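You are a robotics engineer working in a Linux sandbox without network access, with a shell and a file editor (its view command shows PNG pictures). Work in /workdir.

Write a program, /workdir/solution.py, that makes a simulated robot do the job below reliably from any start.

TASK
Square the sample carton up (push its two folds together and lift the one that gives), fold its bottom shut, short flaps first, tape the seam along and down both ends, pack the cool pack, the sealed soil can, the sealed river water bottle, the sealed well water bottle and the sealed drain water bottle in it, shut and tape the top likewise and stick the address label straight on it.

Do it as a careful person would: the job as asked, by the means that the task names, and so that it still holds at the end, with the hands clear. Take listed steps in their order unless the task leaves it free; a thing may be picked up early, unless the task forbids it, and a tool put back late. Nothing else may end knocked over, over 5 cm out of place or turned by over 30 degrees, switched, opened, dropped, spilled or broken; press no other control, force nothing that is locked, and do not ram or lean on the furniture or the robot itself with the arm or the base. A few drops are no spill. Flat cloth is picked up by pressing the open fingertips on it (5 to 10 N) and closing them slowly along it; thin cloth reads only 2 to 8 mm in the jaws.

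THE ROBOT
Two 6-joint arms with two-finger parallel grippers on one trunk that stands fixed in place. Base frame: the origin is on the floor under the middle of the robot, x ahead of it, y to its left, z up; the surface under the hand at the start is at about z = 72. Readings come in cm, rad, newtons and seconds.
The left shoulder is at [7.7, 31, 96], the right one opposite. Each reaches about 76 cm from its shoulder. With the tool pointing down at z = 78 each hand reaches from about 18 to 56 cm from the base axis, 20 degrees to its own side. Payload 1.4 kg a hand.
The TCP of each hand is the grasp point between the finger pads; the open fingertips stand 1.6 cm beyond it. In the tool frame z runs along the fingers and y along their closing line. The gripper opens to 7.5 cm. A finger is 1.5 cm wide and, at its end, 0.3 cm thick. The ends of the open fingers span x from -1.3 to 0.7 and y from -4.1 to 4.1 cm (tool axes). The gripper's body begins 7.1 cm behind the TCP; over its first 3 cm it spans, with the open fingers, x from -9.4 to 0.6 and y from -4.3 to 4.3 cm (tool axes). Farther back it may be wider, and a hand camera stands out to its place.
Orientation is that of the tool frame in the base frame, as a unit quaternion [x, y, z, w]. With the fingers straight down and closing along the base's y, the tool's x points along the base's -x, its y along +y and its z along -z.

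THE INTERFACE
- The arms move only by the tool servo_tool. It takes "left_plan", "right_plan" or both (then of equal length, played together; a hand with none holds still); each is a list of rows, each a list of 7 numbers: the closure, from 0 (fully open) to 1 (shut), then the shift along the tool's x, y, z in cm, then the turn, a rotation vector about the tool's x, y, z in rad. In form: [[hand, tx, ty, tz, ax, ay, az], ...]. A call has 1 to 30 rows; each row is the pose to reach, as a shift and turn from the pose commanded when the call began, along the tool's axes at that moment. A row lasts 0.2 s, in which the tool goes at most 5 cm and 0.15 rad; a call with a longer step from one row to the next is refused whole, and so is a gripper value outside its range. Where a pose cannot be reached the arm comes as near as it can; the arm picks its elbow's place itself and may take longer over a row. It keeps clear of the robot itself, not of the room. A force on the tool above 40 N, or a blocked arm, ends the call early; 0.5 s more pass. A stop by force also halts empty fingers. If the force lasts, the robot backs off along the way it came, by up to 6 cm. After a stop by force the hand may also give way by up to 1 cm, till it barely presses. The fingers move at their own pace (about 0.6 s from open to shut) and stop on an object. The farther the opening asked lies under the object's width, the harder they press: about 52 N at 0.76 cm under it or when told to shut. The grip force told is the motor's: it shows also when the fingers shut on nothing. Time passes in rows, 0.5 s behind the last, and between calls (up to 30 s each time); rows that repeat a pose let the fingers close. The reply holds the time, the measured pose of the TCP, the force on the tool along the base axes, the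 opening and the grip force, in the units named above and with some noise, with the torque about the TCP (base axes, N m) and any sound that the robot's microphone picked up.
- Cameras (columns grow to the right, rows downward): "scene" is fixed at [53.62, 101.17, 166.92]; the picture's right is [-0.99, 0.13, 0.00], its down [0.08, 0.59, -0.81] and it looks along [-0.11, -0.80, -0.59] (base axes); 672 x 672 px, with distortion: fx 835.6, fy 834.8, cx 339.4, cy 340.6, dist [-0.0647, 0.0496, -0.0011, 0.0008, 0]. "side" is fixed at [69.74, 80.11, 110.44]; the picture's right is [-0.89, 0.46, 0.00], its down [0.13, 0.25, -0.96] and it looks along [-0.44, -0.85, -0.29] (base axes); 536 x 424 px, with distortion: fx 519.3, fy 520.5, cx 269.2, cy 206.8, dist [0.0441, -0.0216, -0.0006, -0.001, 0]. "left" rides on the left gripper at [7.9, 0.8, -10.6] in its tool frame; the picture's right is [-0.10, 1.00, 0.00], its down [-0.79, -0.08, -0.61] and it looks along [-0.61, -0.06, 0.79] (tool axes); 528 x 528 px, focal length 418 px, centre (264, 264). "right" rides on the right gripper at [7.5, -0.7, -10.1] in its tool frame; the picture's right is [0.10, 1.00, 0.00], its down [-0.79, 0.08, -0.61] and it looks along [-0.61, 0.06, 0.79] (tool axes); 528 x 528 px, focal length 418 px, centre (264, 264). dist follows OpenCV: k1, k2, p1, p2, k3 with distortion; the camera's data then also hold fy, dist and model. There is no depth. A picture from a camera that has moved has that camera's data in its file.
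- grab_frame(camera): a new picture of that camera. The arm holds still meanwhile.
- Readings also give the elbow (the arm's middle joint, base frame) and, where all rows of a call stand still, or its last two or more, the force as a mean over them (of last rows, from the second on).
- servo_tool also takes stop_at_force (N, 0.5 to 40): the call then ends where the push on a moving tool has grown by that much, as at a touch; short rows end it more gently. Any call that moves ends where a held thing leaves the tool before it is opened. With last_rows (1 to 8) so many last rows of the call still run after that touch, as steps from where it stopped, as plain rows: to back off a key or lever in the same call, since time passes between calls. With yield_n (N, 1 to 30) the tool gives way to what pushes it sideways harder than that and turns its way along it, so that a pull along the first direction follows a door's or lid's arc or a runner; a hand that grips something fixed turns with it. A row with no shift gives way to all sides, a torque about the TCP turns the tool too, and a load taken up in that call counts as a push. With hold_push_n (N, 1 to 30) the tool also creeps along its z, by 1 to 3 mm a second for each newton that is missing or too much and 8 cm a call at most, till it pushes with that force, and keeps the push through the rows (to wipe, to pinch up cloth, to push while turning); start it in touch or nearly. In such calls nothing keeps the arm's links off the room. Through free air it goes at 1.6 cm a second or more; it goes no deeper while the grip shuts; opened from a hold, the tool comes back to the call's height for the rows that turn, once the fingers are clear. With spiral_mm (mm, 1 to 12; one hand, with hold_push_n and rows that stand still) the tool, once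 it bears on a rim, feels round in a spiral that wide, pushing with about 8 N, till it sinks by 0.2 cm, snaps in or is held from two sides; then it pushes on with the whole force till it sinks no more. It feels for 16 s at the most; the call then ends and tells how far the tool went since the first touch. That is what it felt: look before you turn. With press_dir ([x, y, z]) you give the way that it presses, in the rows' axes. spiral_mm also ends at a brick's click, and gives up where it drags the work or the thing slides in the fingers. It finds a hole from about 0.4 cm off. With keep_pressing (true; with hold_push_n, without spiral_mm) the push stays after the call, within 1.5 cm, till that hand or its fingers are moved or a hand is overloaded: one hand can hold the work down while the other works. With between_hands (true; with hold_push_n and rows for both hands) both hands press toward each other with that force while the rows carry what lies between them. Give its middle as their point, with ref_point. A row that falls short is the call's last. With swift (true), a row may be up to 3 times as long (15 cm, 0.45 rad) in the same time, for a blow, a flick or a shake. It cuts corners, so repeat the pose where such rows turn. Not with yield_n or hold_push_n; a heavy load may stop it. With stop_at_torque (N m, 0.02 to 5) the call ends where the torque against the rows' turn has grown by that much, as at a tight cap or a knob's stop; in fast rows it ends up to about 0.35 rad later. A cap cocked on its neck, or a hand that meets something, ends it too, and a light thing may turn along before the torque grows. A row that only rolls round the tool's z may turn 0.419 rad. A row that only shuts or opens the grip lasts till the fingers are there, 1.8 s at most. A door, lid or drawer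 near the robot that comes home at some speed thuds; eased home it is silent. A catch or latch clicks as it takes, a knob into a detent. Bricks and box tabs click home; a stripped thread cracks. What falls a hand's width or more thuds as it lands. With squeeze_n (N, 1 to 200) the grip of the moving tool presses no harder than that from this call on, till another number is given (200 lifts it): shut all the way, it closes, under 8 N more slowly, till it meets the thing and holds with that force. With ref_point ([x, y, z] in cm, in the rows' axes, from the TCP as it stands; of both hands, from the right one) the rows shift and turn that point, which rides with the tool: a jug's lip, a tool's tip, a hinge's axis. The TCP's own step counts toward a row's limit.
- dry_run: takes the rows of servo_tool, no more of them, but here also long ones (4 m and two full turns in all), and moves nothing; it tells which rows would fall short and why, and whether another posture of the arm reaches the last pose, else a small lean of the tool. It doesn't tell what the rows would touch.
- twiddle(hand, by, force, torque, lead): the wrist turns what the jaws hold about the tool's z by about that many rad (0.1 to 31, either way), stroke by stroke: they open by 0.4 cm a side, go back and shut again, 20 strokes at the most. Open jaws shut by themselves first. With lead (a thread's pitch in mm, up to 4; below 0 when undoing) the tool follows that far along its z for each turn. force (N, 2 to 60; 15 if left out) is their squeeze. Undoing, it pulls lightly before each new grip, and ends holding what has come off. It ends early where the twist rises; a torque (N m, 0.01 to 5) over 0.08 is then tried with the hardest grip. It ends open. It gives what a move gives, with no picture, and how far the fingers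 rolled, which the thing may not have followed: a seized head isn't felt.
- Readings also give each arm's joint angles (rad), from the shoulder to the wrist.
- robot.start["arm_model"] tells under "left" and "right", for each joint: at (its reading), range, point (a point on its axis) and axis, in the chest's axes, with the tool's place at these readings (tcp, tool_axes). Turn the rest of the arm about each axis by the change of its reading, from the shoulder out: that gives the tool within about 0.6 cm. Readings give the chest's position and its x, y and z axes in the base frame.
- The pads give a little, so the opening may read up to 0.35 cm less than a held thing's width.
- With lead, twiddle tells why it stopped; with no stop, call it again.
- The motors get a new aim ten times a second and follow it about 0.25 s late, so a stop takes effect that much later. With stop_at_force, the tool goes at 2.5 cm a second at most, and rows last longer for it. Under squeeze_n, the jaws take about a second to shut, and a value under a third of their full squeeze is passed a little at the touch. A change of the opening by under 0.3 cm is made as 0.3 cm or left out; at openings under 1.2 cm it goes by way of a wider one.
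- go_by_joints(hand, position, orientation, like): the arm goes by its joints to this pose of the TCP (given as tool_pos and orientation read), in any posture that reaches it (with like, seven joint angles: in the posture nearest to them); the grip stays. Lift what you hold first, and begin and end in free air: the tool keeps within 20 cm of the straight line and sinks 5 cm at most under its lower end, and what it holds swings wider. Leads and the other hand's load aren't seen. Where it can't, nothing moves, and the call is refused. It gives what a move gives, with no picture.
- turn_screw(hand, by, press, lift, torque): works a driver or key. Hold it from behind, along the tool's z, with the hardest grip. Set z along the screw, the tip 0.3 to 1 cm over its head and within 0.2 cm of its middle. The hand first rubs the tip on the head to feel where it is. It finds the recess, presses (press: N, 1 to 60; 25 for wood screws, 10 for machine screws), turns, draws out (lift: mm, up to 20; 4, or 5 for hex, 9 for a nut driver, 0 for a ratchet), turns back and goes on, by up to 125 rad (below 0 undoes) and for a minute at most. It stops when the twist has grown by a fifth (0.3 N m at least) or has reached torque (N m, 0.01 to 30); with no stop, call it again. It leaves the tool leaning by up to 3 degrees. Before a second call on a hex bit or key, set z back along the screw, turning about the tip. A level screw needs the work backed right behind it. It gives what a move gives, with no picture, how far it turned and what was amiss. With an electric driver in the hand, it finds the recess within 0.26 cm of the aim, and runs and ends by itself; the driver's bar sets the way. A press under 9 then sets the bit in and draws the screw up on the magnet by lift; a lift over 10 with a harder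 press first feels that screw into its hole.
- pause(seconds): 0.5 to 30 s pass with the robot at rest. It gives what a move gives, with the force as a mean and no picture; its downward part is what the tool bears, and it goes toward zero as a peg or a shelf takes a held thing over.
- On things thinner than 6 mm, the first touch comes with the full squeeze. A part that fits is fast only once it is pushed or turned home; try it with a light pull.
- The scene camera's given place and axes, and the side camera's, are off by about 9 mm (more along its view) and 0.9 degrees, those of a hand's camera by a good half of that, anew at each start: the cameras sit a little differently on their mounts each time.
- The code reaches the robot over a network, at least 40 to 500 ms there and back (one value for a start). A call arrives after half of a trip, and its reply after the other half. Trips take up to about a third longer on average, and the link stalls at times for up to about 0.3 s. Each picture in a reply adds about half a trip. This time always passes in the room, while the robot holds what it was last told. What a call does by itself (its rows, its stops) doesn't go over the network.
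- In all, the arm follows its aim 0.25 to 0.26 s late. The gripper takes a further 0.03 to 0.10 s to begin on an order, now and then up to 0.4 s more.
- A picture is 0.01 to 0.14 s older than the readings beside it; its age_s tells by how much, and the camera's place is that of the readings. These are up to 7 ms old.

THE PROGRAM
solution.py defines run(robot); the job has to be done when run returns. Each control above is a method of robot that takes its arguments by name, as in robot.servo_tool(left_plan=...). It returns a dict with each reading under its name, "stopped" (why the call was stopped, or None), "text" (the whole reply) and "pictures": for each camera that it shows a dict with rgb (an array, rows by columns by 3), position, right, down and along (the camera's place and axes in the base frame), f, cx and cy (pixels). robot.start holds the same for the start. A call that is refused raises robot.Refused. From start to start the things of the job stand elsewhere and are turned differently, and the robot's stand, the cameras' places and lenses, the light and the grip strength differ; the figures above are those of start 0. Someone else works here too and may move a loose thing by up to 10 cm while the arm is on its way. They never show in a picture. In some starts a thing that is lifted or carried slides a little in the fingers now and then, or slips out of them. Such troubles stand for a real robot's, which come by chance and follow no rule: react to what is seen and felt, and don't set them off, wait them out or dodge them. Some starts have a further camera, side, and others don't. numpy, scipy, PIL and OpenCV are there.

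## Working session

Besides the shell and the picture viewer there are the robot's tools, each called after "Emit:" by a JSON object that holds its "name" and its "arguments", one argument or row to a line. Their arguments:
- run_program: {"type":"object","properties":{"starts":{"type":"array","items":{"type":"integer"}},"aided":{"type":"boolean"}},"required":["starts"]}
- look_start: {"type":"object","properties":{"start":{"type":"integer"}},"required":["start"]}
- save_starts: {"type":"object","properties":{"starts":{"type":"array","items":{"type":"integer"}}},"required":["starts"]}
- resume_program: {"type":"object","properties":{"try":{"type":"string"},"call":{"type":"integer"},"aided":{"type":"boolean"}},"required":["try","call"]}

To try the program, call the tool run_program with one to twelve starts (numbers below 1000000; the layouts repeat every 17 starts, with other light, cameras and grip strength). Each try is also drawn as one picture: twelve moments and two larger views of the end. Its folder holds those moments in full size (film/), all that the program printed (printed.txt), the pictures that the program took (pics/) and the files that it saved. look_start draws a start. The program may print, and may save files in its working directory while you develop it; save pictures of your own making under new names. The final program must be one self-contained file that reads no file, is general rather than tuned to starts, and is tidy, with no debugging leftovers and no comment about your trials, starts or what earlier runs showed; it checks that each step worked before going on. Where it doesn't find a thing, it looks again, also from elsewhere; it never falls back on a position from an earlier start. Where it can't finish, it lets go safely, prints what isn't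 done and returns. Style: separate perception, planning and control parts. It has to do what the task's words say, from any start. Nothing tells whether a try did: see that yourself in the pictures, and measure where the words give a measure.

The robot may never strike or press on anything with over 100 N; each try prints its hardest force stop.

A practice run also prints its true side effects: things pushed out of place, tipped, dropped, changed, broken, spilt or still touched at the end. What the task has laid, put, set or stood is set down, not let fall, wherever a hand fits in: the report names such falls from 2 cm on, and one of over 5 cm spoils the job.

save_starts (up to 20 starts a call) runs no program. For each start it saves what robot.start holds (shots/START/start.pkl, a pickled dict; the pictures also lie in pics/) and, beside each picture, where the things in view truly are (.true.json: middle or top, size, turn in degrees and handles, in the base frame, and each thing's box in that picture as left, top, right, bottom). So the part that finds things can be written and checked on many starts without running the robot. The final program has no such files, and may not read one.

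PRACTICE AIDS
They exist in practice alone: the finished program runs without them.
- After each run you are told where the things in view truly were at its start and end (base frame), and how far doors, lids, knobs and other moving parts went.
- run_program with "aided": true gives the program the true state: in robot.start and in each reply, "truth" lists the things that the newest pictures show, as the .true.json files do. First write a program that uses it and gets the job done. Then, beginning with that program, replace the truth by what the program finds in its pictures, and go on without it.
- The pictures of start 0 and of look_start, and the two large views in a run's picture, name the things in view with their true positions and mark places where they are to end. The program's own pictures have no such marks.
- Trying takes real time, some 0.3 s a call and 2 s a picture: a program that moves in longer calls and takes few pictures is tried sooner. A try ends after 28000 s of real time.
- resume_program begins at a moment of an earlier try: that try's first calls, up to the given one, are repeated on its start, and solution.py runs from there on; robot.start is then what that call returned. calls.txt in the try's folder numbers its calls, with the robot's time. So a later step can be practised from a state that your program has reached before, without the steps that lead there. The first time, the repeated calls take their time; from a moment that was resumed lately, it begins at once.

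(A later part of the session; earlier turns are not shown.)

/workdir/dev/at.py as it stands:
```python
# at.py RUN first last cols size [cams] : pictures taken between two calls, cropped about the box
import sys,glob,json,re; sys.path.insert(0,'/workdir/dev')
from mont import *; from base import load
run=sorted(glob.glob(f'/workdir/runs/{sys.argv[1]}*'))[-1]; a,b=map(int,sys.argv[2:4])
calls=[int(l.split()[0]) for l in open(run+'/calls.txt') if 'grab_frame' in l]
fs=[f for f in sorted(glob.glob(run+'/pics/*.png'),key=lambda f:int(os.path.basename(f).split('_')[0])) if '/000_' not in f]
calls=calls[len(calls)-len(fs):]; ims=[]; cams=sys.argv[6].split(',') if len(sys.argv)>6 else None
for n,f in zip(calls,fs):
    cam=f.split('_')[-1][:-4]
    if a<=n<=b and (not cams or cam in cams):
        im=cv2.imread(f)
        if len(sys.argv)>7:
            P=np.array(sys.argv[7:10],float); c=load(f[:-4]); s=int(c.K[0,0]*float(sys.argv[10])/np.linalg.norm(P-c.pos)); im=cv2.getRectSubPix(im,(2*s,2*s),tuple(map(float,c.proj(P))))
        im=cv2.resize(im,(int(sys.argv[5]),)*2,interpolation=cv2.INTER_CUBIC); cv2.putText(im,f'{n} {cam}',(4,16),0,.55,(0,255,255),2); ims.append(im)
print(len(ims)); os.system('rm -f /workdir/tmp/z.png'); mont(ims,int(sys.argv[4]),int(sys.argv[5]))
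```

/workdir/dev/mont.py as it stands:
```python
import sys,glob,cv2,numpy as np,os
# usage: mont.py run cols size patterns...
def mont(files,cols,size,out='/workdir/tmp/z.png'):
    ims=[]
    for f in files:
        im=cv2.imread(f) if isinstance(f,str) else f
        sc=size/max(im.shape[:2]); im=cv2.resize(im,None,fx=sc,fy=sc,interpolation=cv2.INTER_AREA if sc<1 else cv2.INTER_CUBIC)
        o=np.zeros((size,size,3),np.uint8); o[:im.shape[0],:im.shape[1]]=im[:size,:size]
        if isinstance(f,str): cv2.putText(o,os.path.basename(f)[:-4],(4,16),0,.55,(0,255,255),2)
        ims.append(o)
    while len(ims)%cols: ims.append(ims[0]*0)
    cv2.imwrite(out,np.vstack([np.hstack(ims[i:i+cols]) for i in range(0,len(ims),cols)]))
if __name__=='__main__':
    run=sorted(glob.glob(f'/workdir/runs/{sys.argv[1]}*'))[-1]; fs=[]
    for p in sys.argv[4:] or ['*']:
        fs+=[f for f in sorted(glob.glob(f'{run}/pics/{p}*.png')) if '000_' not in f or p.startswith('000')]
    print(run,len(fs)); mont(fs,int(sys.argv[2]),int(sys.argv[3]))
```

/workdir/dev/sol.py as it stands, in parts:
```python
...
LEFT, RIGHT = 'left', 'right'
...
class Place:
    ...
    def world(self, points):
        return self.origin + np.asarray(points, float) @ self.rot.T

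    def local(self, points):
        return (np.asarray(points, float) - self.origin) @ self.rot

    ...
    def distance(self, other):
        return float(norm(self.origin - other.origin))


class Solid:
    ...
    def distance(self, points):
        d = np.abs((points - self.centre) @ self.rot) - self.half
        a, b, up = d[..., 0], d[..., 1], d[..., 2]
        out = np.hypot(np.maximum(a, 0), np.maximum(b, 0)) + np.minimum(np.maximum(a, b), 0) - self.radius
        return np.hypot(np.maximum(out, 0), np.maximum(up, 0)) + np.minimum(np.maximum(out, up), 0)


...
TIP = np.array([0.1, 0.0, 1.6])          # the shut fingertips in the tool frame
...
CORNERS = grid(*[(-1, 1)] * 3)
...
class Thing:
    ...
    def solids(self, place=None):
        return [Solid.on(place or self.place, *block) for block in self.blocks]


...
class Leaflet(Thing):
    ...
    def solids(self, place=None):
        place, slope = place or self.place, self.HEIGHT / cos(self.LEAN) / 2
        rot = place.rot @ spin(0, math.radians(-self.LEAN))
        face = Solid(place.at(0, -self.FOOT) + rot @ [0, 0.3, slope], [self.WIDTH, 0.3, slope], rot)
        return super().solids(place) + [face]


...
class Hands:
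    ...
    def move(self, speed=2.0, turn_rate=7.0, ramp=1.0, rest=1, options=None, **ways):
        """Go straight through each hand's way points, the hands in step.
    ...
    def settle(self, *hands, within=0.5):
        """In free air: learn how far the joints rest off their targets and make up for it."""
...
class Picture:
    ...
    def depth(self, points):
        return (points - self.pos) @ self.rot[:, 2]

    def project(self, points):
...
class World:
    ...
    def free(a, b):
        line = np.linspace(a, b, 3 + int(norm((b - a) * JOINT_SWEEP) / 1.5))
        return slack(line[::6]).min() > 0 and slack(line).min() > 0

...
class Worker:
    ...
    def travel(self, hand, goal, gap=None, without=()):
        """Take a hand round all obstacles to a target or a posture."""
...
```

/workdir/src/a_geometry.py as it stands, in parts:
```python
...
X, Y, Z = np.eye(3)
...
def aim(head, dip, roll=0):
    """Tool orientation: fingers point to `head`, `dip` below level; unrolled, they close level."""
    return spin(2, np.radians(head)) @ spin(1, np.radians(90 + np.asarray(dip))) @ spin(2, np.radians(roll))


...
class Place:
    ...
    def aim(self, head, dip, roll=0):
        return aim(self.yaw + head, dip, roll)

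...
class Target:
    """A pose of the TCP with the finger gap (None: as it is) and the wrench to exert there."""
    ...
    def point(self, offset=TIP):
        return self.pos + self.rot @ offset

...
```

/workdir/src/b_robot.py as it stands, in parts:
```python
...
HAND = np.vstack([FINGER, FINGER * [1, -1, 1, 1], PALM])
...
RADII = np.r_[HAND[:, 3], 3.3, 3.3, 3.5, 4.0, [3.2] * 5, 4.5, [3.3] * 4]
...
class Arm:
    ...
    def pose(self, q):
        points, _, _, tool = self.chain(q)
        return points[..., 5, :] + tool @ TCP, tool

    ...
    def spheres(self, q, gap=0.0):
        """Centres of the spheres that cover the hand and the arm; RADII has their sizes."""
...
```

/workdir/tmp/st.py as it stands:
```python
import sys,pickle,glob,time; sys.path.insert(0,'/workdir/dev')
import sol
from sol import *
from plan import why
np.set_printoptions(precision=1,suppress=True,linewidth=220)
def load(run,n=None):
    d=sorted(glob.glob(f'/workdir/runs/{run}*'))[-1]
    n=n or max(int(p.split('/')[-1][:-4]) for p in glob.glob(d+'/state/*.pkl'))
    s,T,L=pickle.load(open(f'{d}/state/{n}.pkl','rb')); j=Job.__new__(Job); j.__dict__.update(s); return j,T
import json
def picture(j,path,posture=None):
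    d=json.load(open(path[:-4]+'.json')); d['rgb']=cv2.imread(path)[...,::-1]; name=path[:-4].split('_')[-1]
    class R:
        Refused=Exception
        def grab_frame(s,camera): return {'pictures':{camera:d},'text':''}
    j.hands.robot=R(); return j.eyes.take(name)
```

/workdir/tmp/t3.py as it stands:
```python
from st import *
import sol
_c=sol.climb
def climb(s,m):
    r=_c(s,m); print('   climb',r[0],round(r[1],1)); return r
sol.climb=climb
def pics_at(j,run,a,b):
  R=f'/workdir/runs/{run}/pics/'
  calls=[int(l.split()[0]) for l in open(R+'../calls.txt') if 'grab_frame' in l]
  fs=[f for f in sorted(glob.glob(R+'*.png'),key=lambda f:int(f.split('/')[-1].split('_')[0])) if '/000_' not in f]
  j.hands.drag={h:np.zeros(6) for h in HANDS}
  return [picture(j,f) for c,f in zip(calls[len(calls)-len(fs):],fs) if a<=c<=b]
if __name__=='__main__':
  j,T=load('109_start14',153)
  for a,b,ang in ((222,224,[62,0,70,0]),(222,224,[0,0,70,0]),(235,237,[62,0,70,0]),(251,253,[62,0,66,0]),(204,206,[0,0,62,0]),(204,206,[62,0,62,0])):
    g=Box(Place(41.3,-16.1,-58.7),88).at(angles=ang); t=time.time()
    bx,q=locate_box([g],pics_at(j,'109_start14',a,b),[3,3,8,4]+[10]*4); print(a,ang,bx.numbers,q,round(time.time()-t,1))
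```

View /workdir/tmp/z.png

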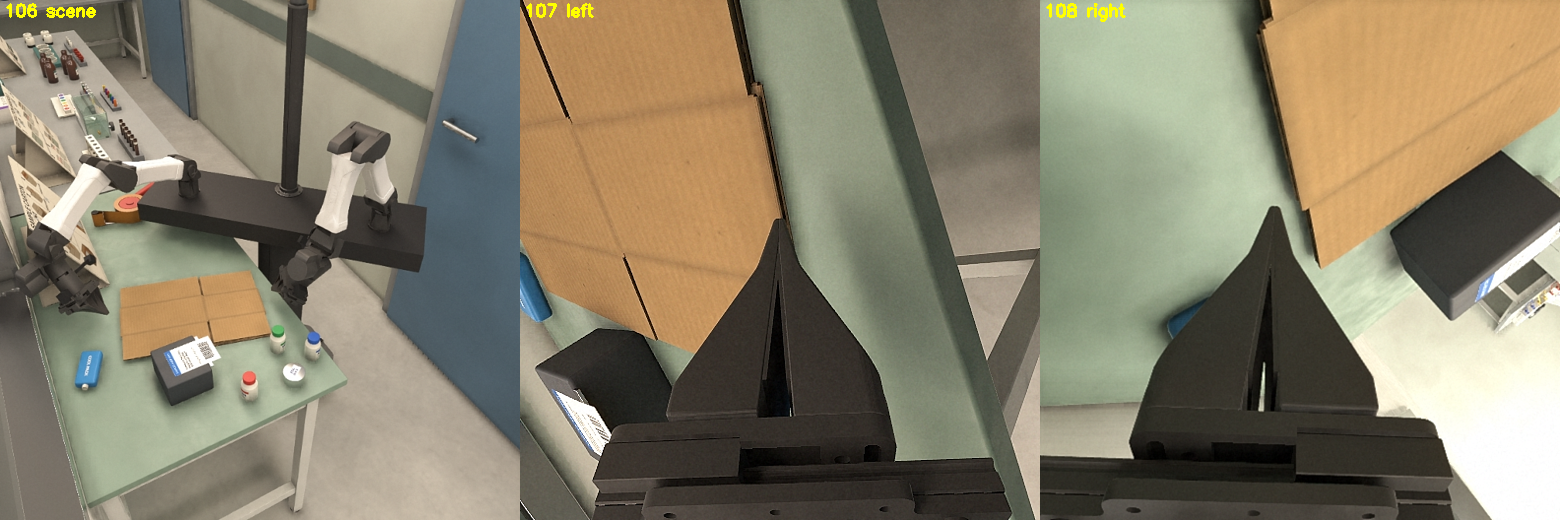

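```bash
cd /workdir; sed -n '/    def spheres/,/^def trunk/p' src/b_robot.py; cat > tmp/t4.py <<'EOF'
from st import *
from t3 import pics_at
for run,n,tip in (('123_start17',89,None),('123_start22',98,None)):
    j,T=load(run,n); w=j.world; print('leaflet',w.leaflet.place.numbers,T['leaflet'])
    fr=pickle.load(open(f'/workdir/runs/{run}/free.pkl','rb'))
    for h,qc,qr,drag,where in fr:
        if h==RIGHT and where.startswith('prise_flat'):
            arm=j.arms[h]; S=arm.spheres(qr+arm.offset,0); d=w.leaflet.solids()[-1].distance(S)-RADII; k=d.argmin()
            print(where,(arm.pose(qr+arm.offset)[0]+arm.pose(qr+arm.offset)[1]@TIP),'k',k-len(HAND),round(d[k],1),w.leaflet.place.local(S[k]),d[len(HAND):],np.degrees(qr))
            if where.endswith('2656'): break
EOF
cd tmp; python3 t4.py
```

```text
    def spheres(self, q, gap=0.0):
        """Centres of the spheres that cover the hand and the arm; RADII has their sizes."""
        points, axes, forearm, tool = self.chain(q)
        shoulder, elbow, knuckle, wrist = (points[..., i, :] for i in range(1, 5))
        up, crook = -self.sign * axes[..., 4, :], elbow + FOREARM[2] * forearm[..., 2]
        links = ([wrist + 3.5 * up, wrist + 6.5 * up, (wrist + knuckle) / 2 + 2 * up]
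                 + [knuckle + (crook - knuckle) * t for t in np.arange(6) / 5]
                 + [elbow + (shoulder - elbow) * t for t in np.arange(5) / 5])
        return np.concatenate([hand_spheres(wrist + tool @ TCP, tool, gap), np.stack(links, -2)], -2)


def trunk_clearance(spheres):
leaflet [  30.3  -64.4 -135.9] {'name': 'carton leaflet', 'centre': [31.6, -64.1, 85.3], 'size': [42.0, 19.3, 26.5], 'yaw': -135.0, 'tilt': 0, 'foot_top_z': [72.0, 98.5]}
prise_flat:2653 [ 53.1 -34.7  74.5] k -1 1.9 [-23.8  -6.2  11.2] [ 8.8 11.   7.3  5.9  6.6  8.7 12.1 16.2 20.5 19.  23.1 26.  29.  31.9] [-16.7  71.7  49.4  60.9  53.  -28.9]
prise_flat:2654 [ 53.1 -34.6  74.5] k -1 2.0 [-23.9  -6.2  11.2] [ 8.9 11.2  7.4  6.   6.6  8.6 12.  16.  20.4 18.8 23.  25.9 28.9 31.9] [-16.6  72.2  48.6  61.5  52.9 -28.8]
prise_flat:2656 [ 52.5 -34.4  75.1] k -1 2.4 [-23.7  -6.6  12. ] [ 8.7 11.   7.3  6.1  6.7  8.8 12.2 16.3 20.6 19.  23.1 26.1 29.  31.9] [-16.6  71.7  48.6  63.6  52.9 -28.5]
leaflet [  29.6  -60.6 -134.6] {'name': 'carton leaflet', 'centre': [28.9, -60.5, 85.3], 'size': [42.0, 19.3, 26.5], 'yaw': -134.0, 'tilt': 0, 'foot_top_z': [72.0, 98.5]}
prise_flat:2653 [ 54.1 -29.7  74.9] k -1 3.0 [-25.8  -4.3  11.4] [11.7 14.  10.   8.2  7.9  8.7 11.3 14.9 18.9 17.2 21.1 23.8 26.6 29.3] [-11.4  72.2  48.4  63.1  51.3 -28.4]
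prise_flat:2654 [ 54.9 -29.9  74.5] k -1 3.2 [-26.1  -3.7  10.7] [12.  14.3 10.1  8.3  7.8  8.5 11.1 14.6 18.7 16.9 20.9 23.7 26.5 29.3] [-11.4  73.1  47.5  61.4  51.2 -28.5]
prise_flat:2656 [ 53.6 -29.6  75.3] k -1 3.0 [-25.6  -4.4  11.9] [11.6 13.9  9.9  8.3  7.9  8.8 11.3 14.9 19.  17.2 21.1 23.8 26.6 29.3] [-11.4  72.3  47.7  65.1  51.1 -28.6]
```

```bash
cd /workdir; ls runs/123_start22/film runs/123_start17/film; grep -rh "leant\|leaned" runs/*/log.txt | sed 's/.*\(the [a-z]* [a-z]* leant[a-z ]*\).*/\1/' | sort | uniq -c; grep -l "forearm leant" runs/*/log.txt; python3 dev/at.py 123_start22 127 127 1 900 scene 48 -42 92 28
```

```text
runs/123_start17/film:
00_0s.png
01_33s.png
02_78s.png
03_113s.png
04_178s.png
05_237s.png
06_268s.png
07_306s.png
08_371s.png
09_427s.png
10_445s.png
11_489s.png

runs/123_start22/film:
00_0s.png
01_36s.png
02_78s.png
03_127s.png
04_187s.png
05_258s.png
06_322s.png
07_382s.png
08_426s.png
09_488s.png
10_507s.png
11_558s.png
      2 the left forearm leant on something
     25 the right forearm leant on something
runs/099_start0/log.txt
runs/100_start0/log.txt
runs/109_start4/log.txt
runs/123_start17/log.txt
runs/123_start22/log.txt
1
```

View /workdir/tmp/z.png

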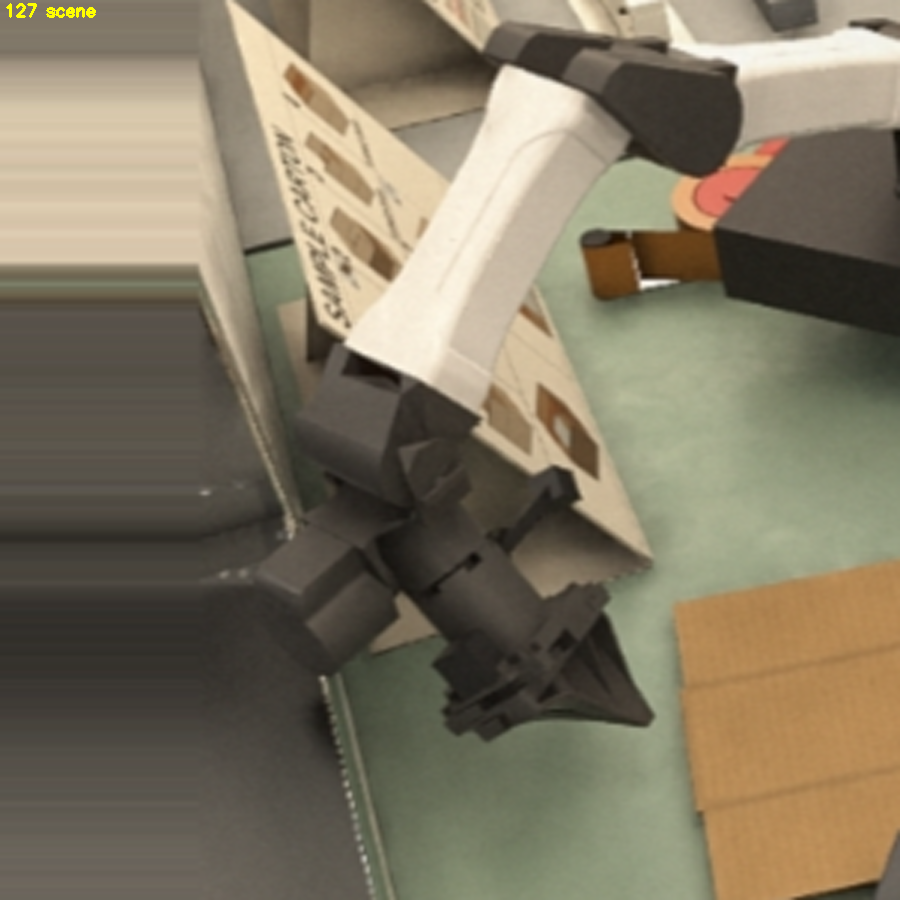

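```bash
cd /workdir; grep -h "forearm leant" runs/099_start0/log.txt runs/100_start0/log.txt runs/109_start4/log.txt runs/123_start22/log.txt | cut -c1-190; sed -n '/^class Table/,/^class /p' src/b_things.py
```

```text
#355 set_item:2340 R 41,-13,73 e1.6,0.8,1.1 a4 g5.2  the right forearm leant on something, up to 5 N
#356 set_item:2345 R 41,-13,73 e1.5,0.8,0.8 a4 g5.2  the right forearm leant on something, up to 5 N
#357 set_item:2346 R 41,-13,73 e1.5,0.8,0.8 a4 g6.4  the right forearm leant on something, up to 5 N
#358 set_item:2348 R 41,-13,92 e-0.2,0.0,-0.3 a2 g6.4  the right forearm leant on something, up to 4 N
#368 set_item:2346 R 41,-13,74 e1.1,0.8,0.8 a3 g5.2  the right forearm leant on something, up to 4 N
#369 set_item:2347 R 41,-13,74 e1.2,0.8,0.8 a3 g6.4  the right forearm leant on something, up to 4 N
#153 square_up:2643 R 38,-9,87 e-0.3,-0.0,0.0 a1 g0.0 F-1,3,-3  the left forearm leant on something, up to 5 N head pan, tilt: [0.047, 1.072]
#154 square_up:2645 R 47,-29,85 e-0.1,0.1,0.3 a1 g0.0  the left forearm leant on something, up to 4 N head pan, tilt: [0.047, 1.072]
#130 prise_flat:2653 L 28,6,73 e-0.1,-0.1,0.2 a0 g0.0 | R 53,-29,73 e0.7,-0.2,0.8 a2 g0.0  the right forearm leant on something, up to 4 N
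#131 prise_flat:2654 L 28,6,71 e-0.1,-0.2,0.7 a1 g0.0 | R 53,-29,71 e1.6,-0.3,2.2 a3 g0.0  the right forearm leant on something, up to 10 N
#132 prise_flat:2656 L 28,5,72 e0.2,-0.3,0.4 a1 g0.0 | R 53,-29,75 e0.3,-0.1,-0.4 a1 g0.0  the right forearm leant on something, up to 7 N
#168 prise_flat:2653 L 28,6,73 e-0.1,0.1,0.2 a0 g0.0 | R 52,-30,73 e0.5,-0.2,0.9 a2 g0.0 STOP stopped in row 4 (right hand): the arm was blocked; the commanded pose is now the measured the r
#190 prise_flat:2653 L 28,6,73 e-0.1,-0.2,0.2 a0 g0.0 | R 53,-29,73 e0.5,-0.3,0.8 a2 g0.0  the right forearm leant on something, up to 6 N
#191 prise_flat:2654 L 28,6,71 e-0.1,-0.1,0.8 a1 g0.0 | R 53,-29,71 e1.5,-0.4,2.2 a4 g0.0  the right forearm leant on something, up to 13 N
#192 prise_flat:2656 L 28,5,72 e-0.1,-0.1,0.4 a1 g0.0 | R 53,-29,75 e0.0,-0.1,-0.3 a1 g0.0  the right forearm leant on something, up to 7 N
#228 prise_flat:2653 L 28,5,73 e-0.1,-0.1,0.3 a0 g0.0 | R 53,-29,73 e0.4,-0.4,0.9 a1 g0.0  the right forearm leant on something, up to 8 N
#229 prise_flat:2654 L 28,5,71 e-0.0,-0.1,0.8 a1 g0.0 | R 53,-29,71 e1.7,-0.6,2.2 a4 g0.0  the right forearm leant on something, up to 10 N
#230 prise_flat:2656 L 28,5,72 e-0.1,-0.2,0.4 a1 g0.0 | R 53,-29,75 e0.3,-0.3,-0.3 a1 g0.0  the right forearm leant on something, up to 7 N
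class Table:
    """The table top. A wall stands behind it, and other furniture may stand at its sides."""

    def __init__(self, place, half):
        self.place, self.half = place, half

    def inset(self, points):
        """How far points lie within the top's edges."""
        return (self.half - np.abs(self.place.local(points)[..., :2])).min(-1)

    def surroundings(self):
        depth, width = self.half
        return [Solid.on(self.place, (depth + 3, depth + 60), (-200, 200), (-70, 150))] + [
            Solid.on(self.place, (8 - depth, depth + 3), (side * (width + 9), side * (width + 90)), (-70, 14))
            for side in (-1, 1)]


class Leaflet(Thing):
```

```bash
cd /workdir; cat > tmp/t4.py <<'EOF'
from st import *
from t3 import pics_at
run='123_start22'; j,T=load(run,98); w=j.world
p=pics_at(j,run,127,127)[0]
R=f'/workdir/runs/{run}/pics/'
calls=[int(l.split()[0]) for l in open(R+'../calls.txt') if 'grab_frame' in l]
fs=[f for f in sorted(glob.glob(R+'*.png'),key=lambda f:int(f.split('/')[-1].split('_')[0])) if '/000_' not in f]
f=dict(zip(calls[len(calls)-len(fs):],fs))[127]
im=cv2.resize(cv2.imread(f),None,fx=4,fy=4,interpolation=cv2.INTER_CUBIC)
fr=pickle.load(open(f'/workdir/runs/{run}/free.pkl','rb'))
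i=[k for k,x in enumerate(fr) if x[0]==RIGHT and x[4].startswith('prise_flat')][0]
q=[x for x in fr[:i] if x[0]==RIGHT][-1][2]; arm=j.arms[RIGHT]; S=arm.spheres(q+arm.offset,0)
for c,r in list(zip(S,RADII))[len(HAND)-7:]:
    cv2.circle(im,tuple((p.project(c)*4+1.5).astype(int)),int(4*p.focal[0]*r/p.depth(c)),(0,255,255),1)
for s in w.leaflet.solids()[::2]:
    P=s.centre+(CORNERS*s.half)@s.rot.T
    for a in range(8):
        for b in range(a):
            if (CORNERS[a]!=CORNERS[b]).sum()==1: cv2.line(im,*[tuple((p.project(P[k])*4+1.5).astype(int)) for k in (a,b)],(255,0,255),1)
x,y=(p.project(np.array([48,-42,90]))*4).astype(int); cv2.imwrite('z.png',im[max(0,y-500):y+450,max(0,x-450):x+550])
q=fr[i+2][2] if fr[i+2][0]==RIGHT else fr[i+1][2]
pos,rot=arm.pose(q+arm.offset); L=w.leaflet.place
E=L.world(np.array([[-21,-9.65+h*math.tan(math.radians(30)),h] for h in np.arange(0,27,2.)])); print((E-pos)@rot)
EOF
cd tmp; python3 t4.py
```

```text
[[ 18.6  -3.1  -4.4]
 [ 17.4  -2.9  -6.4]
 [ 16.2  -2.7  -8.3]
 [ 14.9  -2.5 -10.2]
 [ 13.7  -2.2 -12.2]
 [ 12.4  -2.  -14.1]
 [ 11.2  -1.8 -16.1]
 [ 10.   -1.6 -18. ]
 [  8.7  -1.4 -19.9]
 [  7.5  -1.2 -21.9]
 [  6.2  -1.  -23.8]
 [  5.   -0.8 -25.7]
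 [  3.8  -0.6 -27.7]
 [  2.5  -0.3 -29.6]]
```

View /workdir/tmp/z.png

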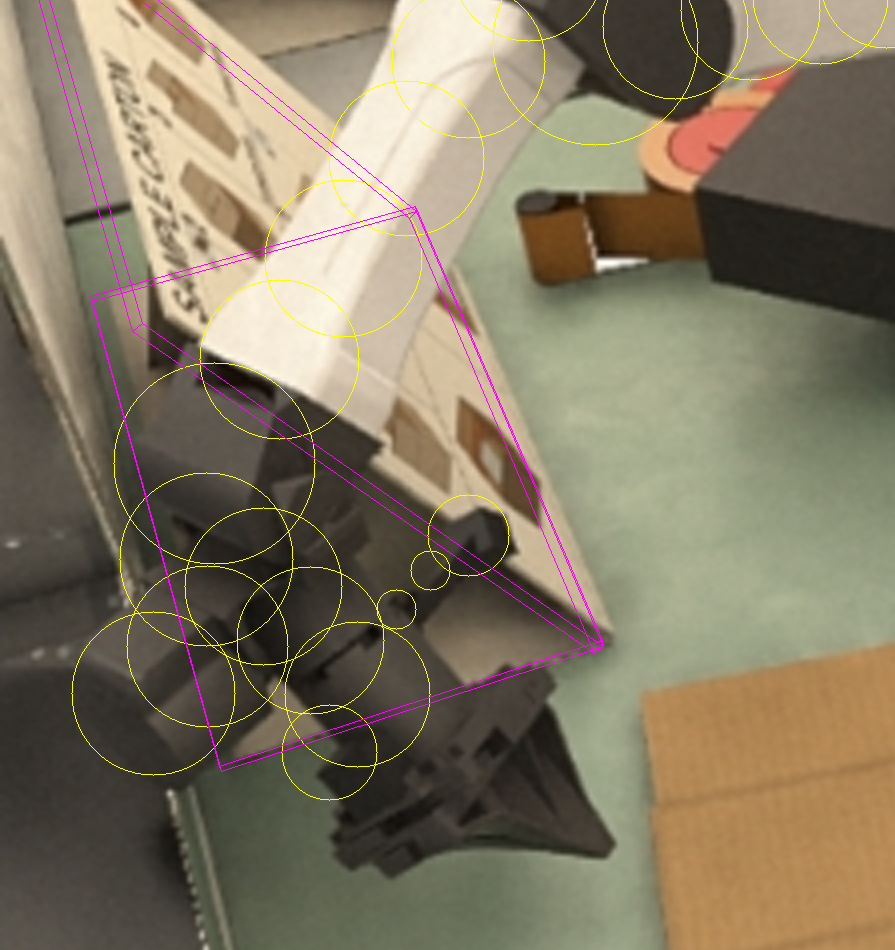

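```bash
cd /workdir; cat > dev/once.py <<'EOF'
for dip,roll in ((0,0),(-25,0),(20,0),(0,45),(0,-45)):
    rot=aim(0,dip,roll); cam=np.array([8.2,0,-12.]); d=-Z@rot
    def at(h): return Target(np.array([54,-29,72+h])-rot@cam,rot,0.0)
    try:
        j.travel(RIGHT,at(9)); hands.move(1.0,right=at(6.5)); hands.settle(RIGHT); z0=hands.lag(RIGHT)[2]
        for h in np.arange(6,-1,-.5):
            hands.move(CREEP,right=at(h)); p=hands.pose(RIGHT); hz=p.point(cam)[2]-72
            if 'leant' in S.reply['text'] or hands.lag(RIGHT,cam)[2]>1.0:
                say('dir',np.round(d,2).tolist(),'asked',h,'contact at',round(hz,2),'support',round(hz+d@cam,2),'leant' in S.reply['text']); break
        hands.move(1.0,right=at(9))
    except Setback as e: say(dip,roll,e)
raise Done
EOF
grep -n "^class Target" -A12 src/*.py | head -24; grep -n "^def aim" -A6 src/a_geometry.py
```

```text
src/a_geometry.py:177:class Target:
src/a_geometry.py-178-    """A pose of the TCP with the finger gap (None: as it is) and the wrench to exert there."""
src/a_geometry.py-179-
src/a_geometry.py-180-    def __init__(self, pos, rot, gap=None, wrench=np.zeros(6)):
src/a_geometry.py-181-        self.pos, self.rot, self.gap, self.wrench = np.array(pos, float), rot, gap, wrench
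src/a_geometry.py-182-
src/a_geometry.py-183-    @classmethod
src/a_geometry.py-184-    def tip(cls, point, rot, gap=None, offset=TIP):
src/a_geometry.py-185-        """The pose that brings a point of the tool, by default the fingertips, to `point`."""
src/a_geometry.py-186-        return cls(np.asarray(point, float) - rot @ offset, rot, gap)
src/a_geometry.py-187-
src/a_geometry.py-188-    def point(self, offset=TIP):
src/a_geometry.py-189-        return self.pos + self.rot @ offset
90:def aim(head, dip, roll=0):
91-    """Tool orientation: fingers point to `head`, `dip` below level; unrolled, they close level."""
92-    return spin(2, np.radians(head)) @ spin(1, np.radians(90 + np.asarray(dip))) @ spin(2, np.radians(roll))
93-
94-
95-def grid(*axes):
96-    return np.array(list(itertools.product(*axes)), float)
```

Emit:
{"name": "resume_program", "arguments": {
  "try": "123_start17",
  "call": 89,
  "aided": true
}}

```text
start 17: the program ran to its end; ended at 307 s after 62 calls; force stops 0; side effects: none; picture: runs/124_start17/film.png
truly, at the start (base frame, cm): sample carton middle [33.1, -17.5, 72.2], turned -135.0 degrees; cool pack middle [42.3, 8.6, 73.2], turned 6.0 degrees; sample carton inside top [29.9, -14.4, 80.3], turned -135.0 degrees; sealed soil can middle [56.1, 17.0, 73.6], turned 168.0 degrees; sealed river water bottle middle [47.8, 19.6, 75.8], turned -160.0 degrees; sealed well water bottle middle [51.8, 4.6, 75.8], turned -162.0 degrees; sealed drain water bottle middle [63.6, 8.0, 75.8], turned 31.0 degrees; address label middle [61.7, -6.6, 79.5], turned -135.0 degrees; sample carton left wall middle [35.6, -15.1, 72.8], turned to 2.0 degrees (shut 90.0, open 0.0); sample carton left bottom flap middle [29.4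, -8.9, 72.8], turned to 0.0 degrees (shut 90.0, open 0.0); sample carton front bottom flap middle [26.6, -11.1, 72.2], turned to 0.0 degrees (shut 90.0, open 0.0); sample carton left top flap middle [41.8, -21.2, 72.8], turned to 0.0 degrees (shut 90.0, open 0.0); sample carton front top flap middle [39.5, -24.0, 72.2], turned to 0.0 degrees (shut 90.0, open 0.0); sample carton back wall middle [21.8, -28.8, 73.1], turned to 178.0 degrees (shut 90.0, open 0.0); sample carton back bottom flap middle [15.3, -22.4, 73.1], turned to 0.0 degrees (shut 90.0, open 0.0); sample carton back top flap middle [28.2, -35.3, 73.1], turned to 0.0 degrees (shut 90.0, open 0.0)
truly, at the end (base frame, cm): sample carton middle [33.1, -17.5, 72.2], turned -135.0 degrees; cool pack middle [69.0, -31.6, 73.2], turned 21.0 degrees; sample carton inside top [29.9, -14.4, 80.3], turned -135.0 degrees; sealed soil can middle [56.1, 17.0, 73.6], turned 168.0 degrees; sealed river water bottle middle [47.8, 19.6, 75.8], turned -160.0 degrees; sealed well water bottle middle [48.1, 10.7, 75.8], turned -162.0 degrees; sealed drain water bottle middle [63.6, 8.0, 75.8], turned 31.0 degrees; address label middle [61.7, -6.6, 79.5], turned -135.0 degrees; label feeder middle [63.6, -8.4, 75.7], turned -135.0 degrees; sample carton left top flap middle [41.8, -21.2, 72.8], turned to 0.0 degrees (shut 90.0, open 0.0); sample carton front top flap middle [39.5, -24.0, 72.2], turned to 0.0 degrees (shut 90.0, open 0.0); sample carton left wall middle [35.6, -15.1, 72.8], turned to 2.0 degrees (shut 90.0, open 0.0); sample carton left bottom flap middle [29.4, -8.9, 72.8], turned to 0.0 degrees (shut 90.0, open 0.0); sample carton back top flap middle [28.2, -35.3, 73.1], turned to 0.0 degrees (shut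 90.0, open 0.0); sample carton front bottom flap middle [26.6, -11.1, 72.2], turned to 0.0 degrees (shut 90.0, open 0.0)
truly, parts that move: sample carton left wall turns from 90 (shut) to 0 (open) degrees: 2 at the start, 2 to 2 on the way, 2 at the end; sample carton left bottom flap turns from 90 (shut) to 0 (open) degrees: 0 at the start, 0 to 0 on the way, 0 at the end; sample carton front bottom flap turns from 90 (shut) to 0 (open) degrees: 0 at the start, 0 to 0 on the way, 0 at the end; sample carton left top flap turns from 90 (shut) to 0 (open) degrees: 0 at the start, 0 to 0 on the way, 0 at the end; sample carton front top flap turns from 90 (shut) to 0 (open) degrees: 0 at the start, 0 to 0 on the way, 0 at the end; sample carton back wall turns from 90 (shut) to 0 (open) degrees: 178 at the start, 178 to 178 on the way, 178 at the end; sample carton back bottom flap turns from 90 (shut) to 0 (open) degrees: 0 at the start, 0 to 0 on the way, 0 at the end; sample carton back top flap turns from 90 (shut) to 0 (open) degrees: 0 at the start, 0 to 0 on the way, 0 at the end
dir [1.0, 0.0, -0.0] asked 0.5 contact at 1.56 support 9.76 False
-25 0 a pose is out of reach
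dir [0.94, 0.0, 0.34] asked 0.0 contact at 1.37 support 4.97 False
dir [0.71, -0.71, -0.0] asked 1.0 contact at 2.25 support 8.05 False
dir [0.71, 0.71, -0.0] asked -0.5 contact at 0.86 support 6.65 False
```

```bash
cd /workdir; rm dev/once.py; cat > tmp/t4.py <<'EOF'
from st import *
for run,n,tip in (('123_start17',89,None),('123_start22',98,None)):
    j,T=load(run,n); w=j.world; print('table',w.table.place.numbers,w.table.half,'leaflet',w.table.place.local(np.array(T['leaflet']['centre'])))
    fr=pickle.load(open(f'/workdir/runs/{run}/free.pkl','rb'))
    for h,qc,qr,drag,where in fr:
        if h==RIGHT and where.endswith('2654'):
            arm=j.arms[h]; S=arm.spheres(qr+arm.offset,0); print(w.table.place.local(S[len(HAND)-5:len(HAND)+6])); break
EOF
cd tmp; python3 t4.py; cd ..; python3 dev/at.py 123_start17 1 30 4 400
```

```text
table [ 34.5 -32.7 -46.4] [32.6 55.2] leaflet [ 20.8 -23.7  13.3]
[[22.1  7.3 15.8]
 [23.1  5.7 18.2]
 [18.2  4.2 13.1]
 [16.   1.6 12.2]
 [13.7 -1.1 11.2]
 [26.   7.6 17.7]
 [28.7  9.1 17.6]
 [24.9  7.  21.5]
 [23.2  6.1 25.3]
 [19.5  4.  27.7]
 [15.8  2.  30.2]]
table [ 33.5 -27.8 -45.7] [32.5 55.5] leaflet [ 20.2 -26.2  13.3]
[[24.1  9.1 16. ]
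 [25.1  7.6 18.4]
 [20.5  5.9 13. ]
 [18.6  3.1 12. ]
 [16.5  0.3 10.7]
 [27.8  9.7 18.2]
 [30.3 11.4 18.3]
 [26.5  8.8 21.8]
 [24.8  7.6 25.5]
 [21.2  5.2 27.9]
 [17.7  2.8 30.3]]
13
```

View /workdir/tmp/z.png

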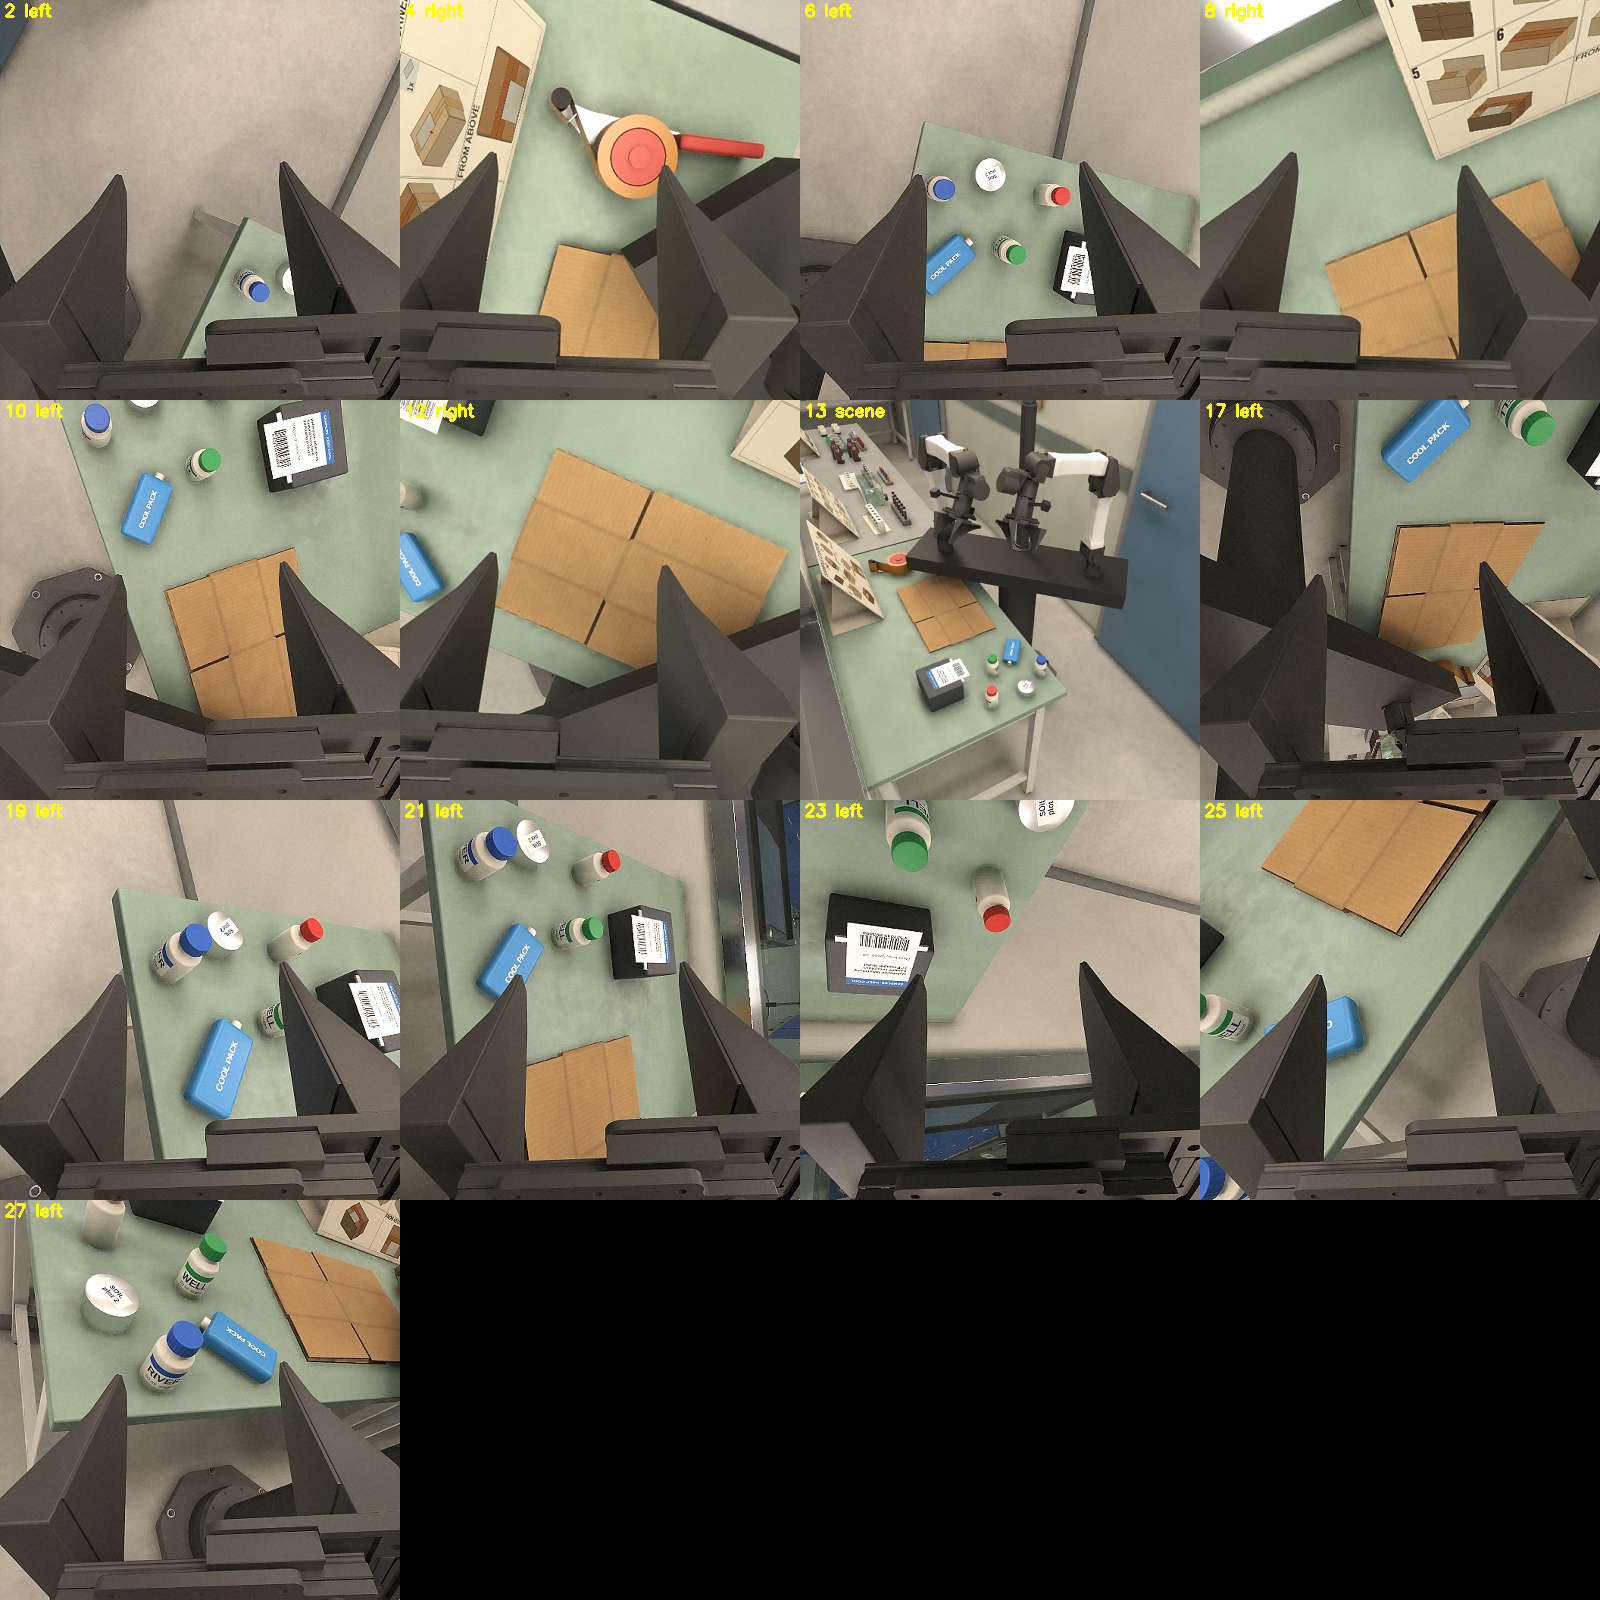

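```bash
cd /workdir; cat > tmp/t4.py <<'EOF'
from st import *
from t3 import pics_at
run='123_start17'; j,T=load(run,89); w=j.world
R=f'/workdir/runs/{run}/pics/'
calls=[int(l.split()[0]) for l in open(R+'../calls.txt') if 'grab_frame' in l]
fs=[f for f in sorted(glob.glob(R+'*.png'),key=lambda f:int(f.split('/')[-1].split('_')[0])) if '/000_' not in f]
F=dict(zip(calls[len(calls)-len(fs):],fs)); out=[]
for c in (8,21,23,13):
    p=pics_at(j,run,c,c)[0]; im=cv2.resize(cv2.imread(F[c]),(792,792)); k=792/p.classes.shape[0]
    print(c,w.table.place.local(p.pos))
    for (u,z),col in (((31,0),(0,0,255)),((31,10),(0,255,255)),((31,15),(255,0,255)),((35,15),(255,0,0))):
        P=w.table.place.world(np.array([[u,v,z] for v in np.arange(-60,90,3.)])); P=P[p.depth(P)>5]
        for x in p.project(P)*k: cv2.circle(im,tuple(x.astype(int)),2,col,-1)
    out.append(im)
cv2.imwrite('z.png',np.vstack([np.hstack(out[:2]),np.hstack(out[2:])]))
EOF
cd tmp; python3 t4.py
```

```text
8 [ 5.6 -2.9 52.4]
21 [-48.5  28.9  35.4]
23 [-32.6  33.7  32.3]
13 [ 19.1 108.4  98.8]
```

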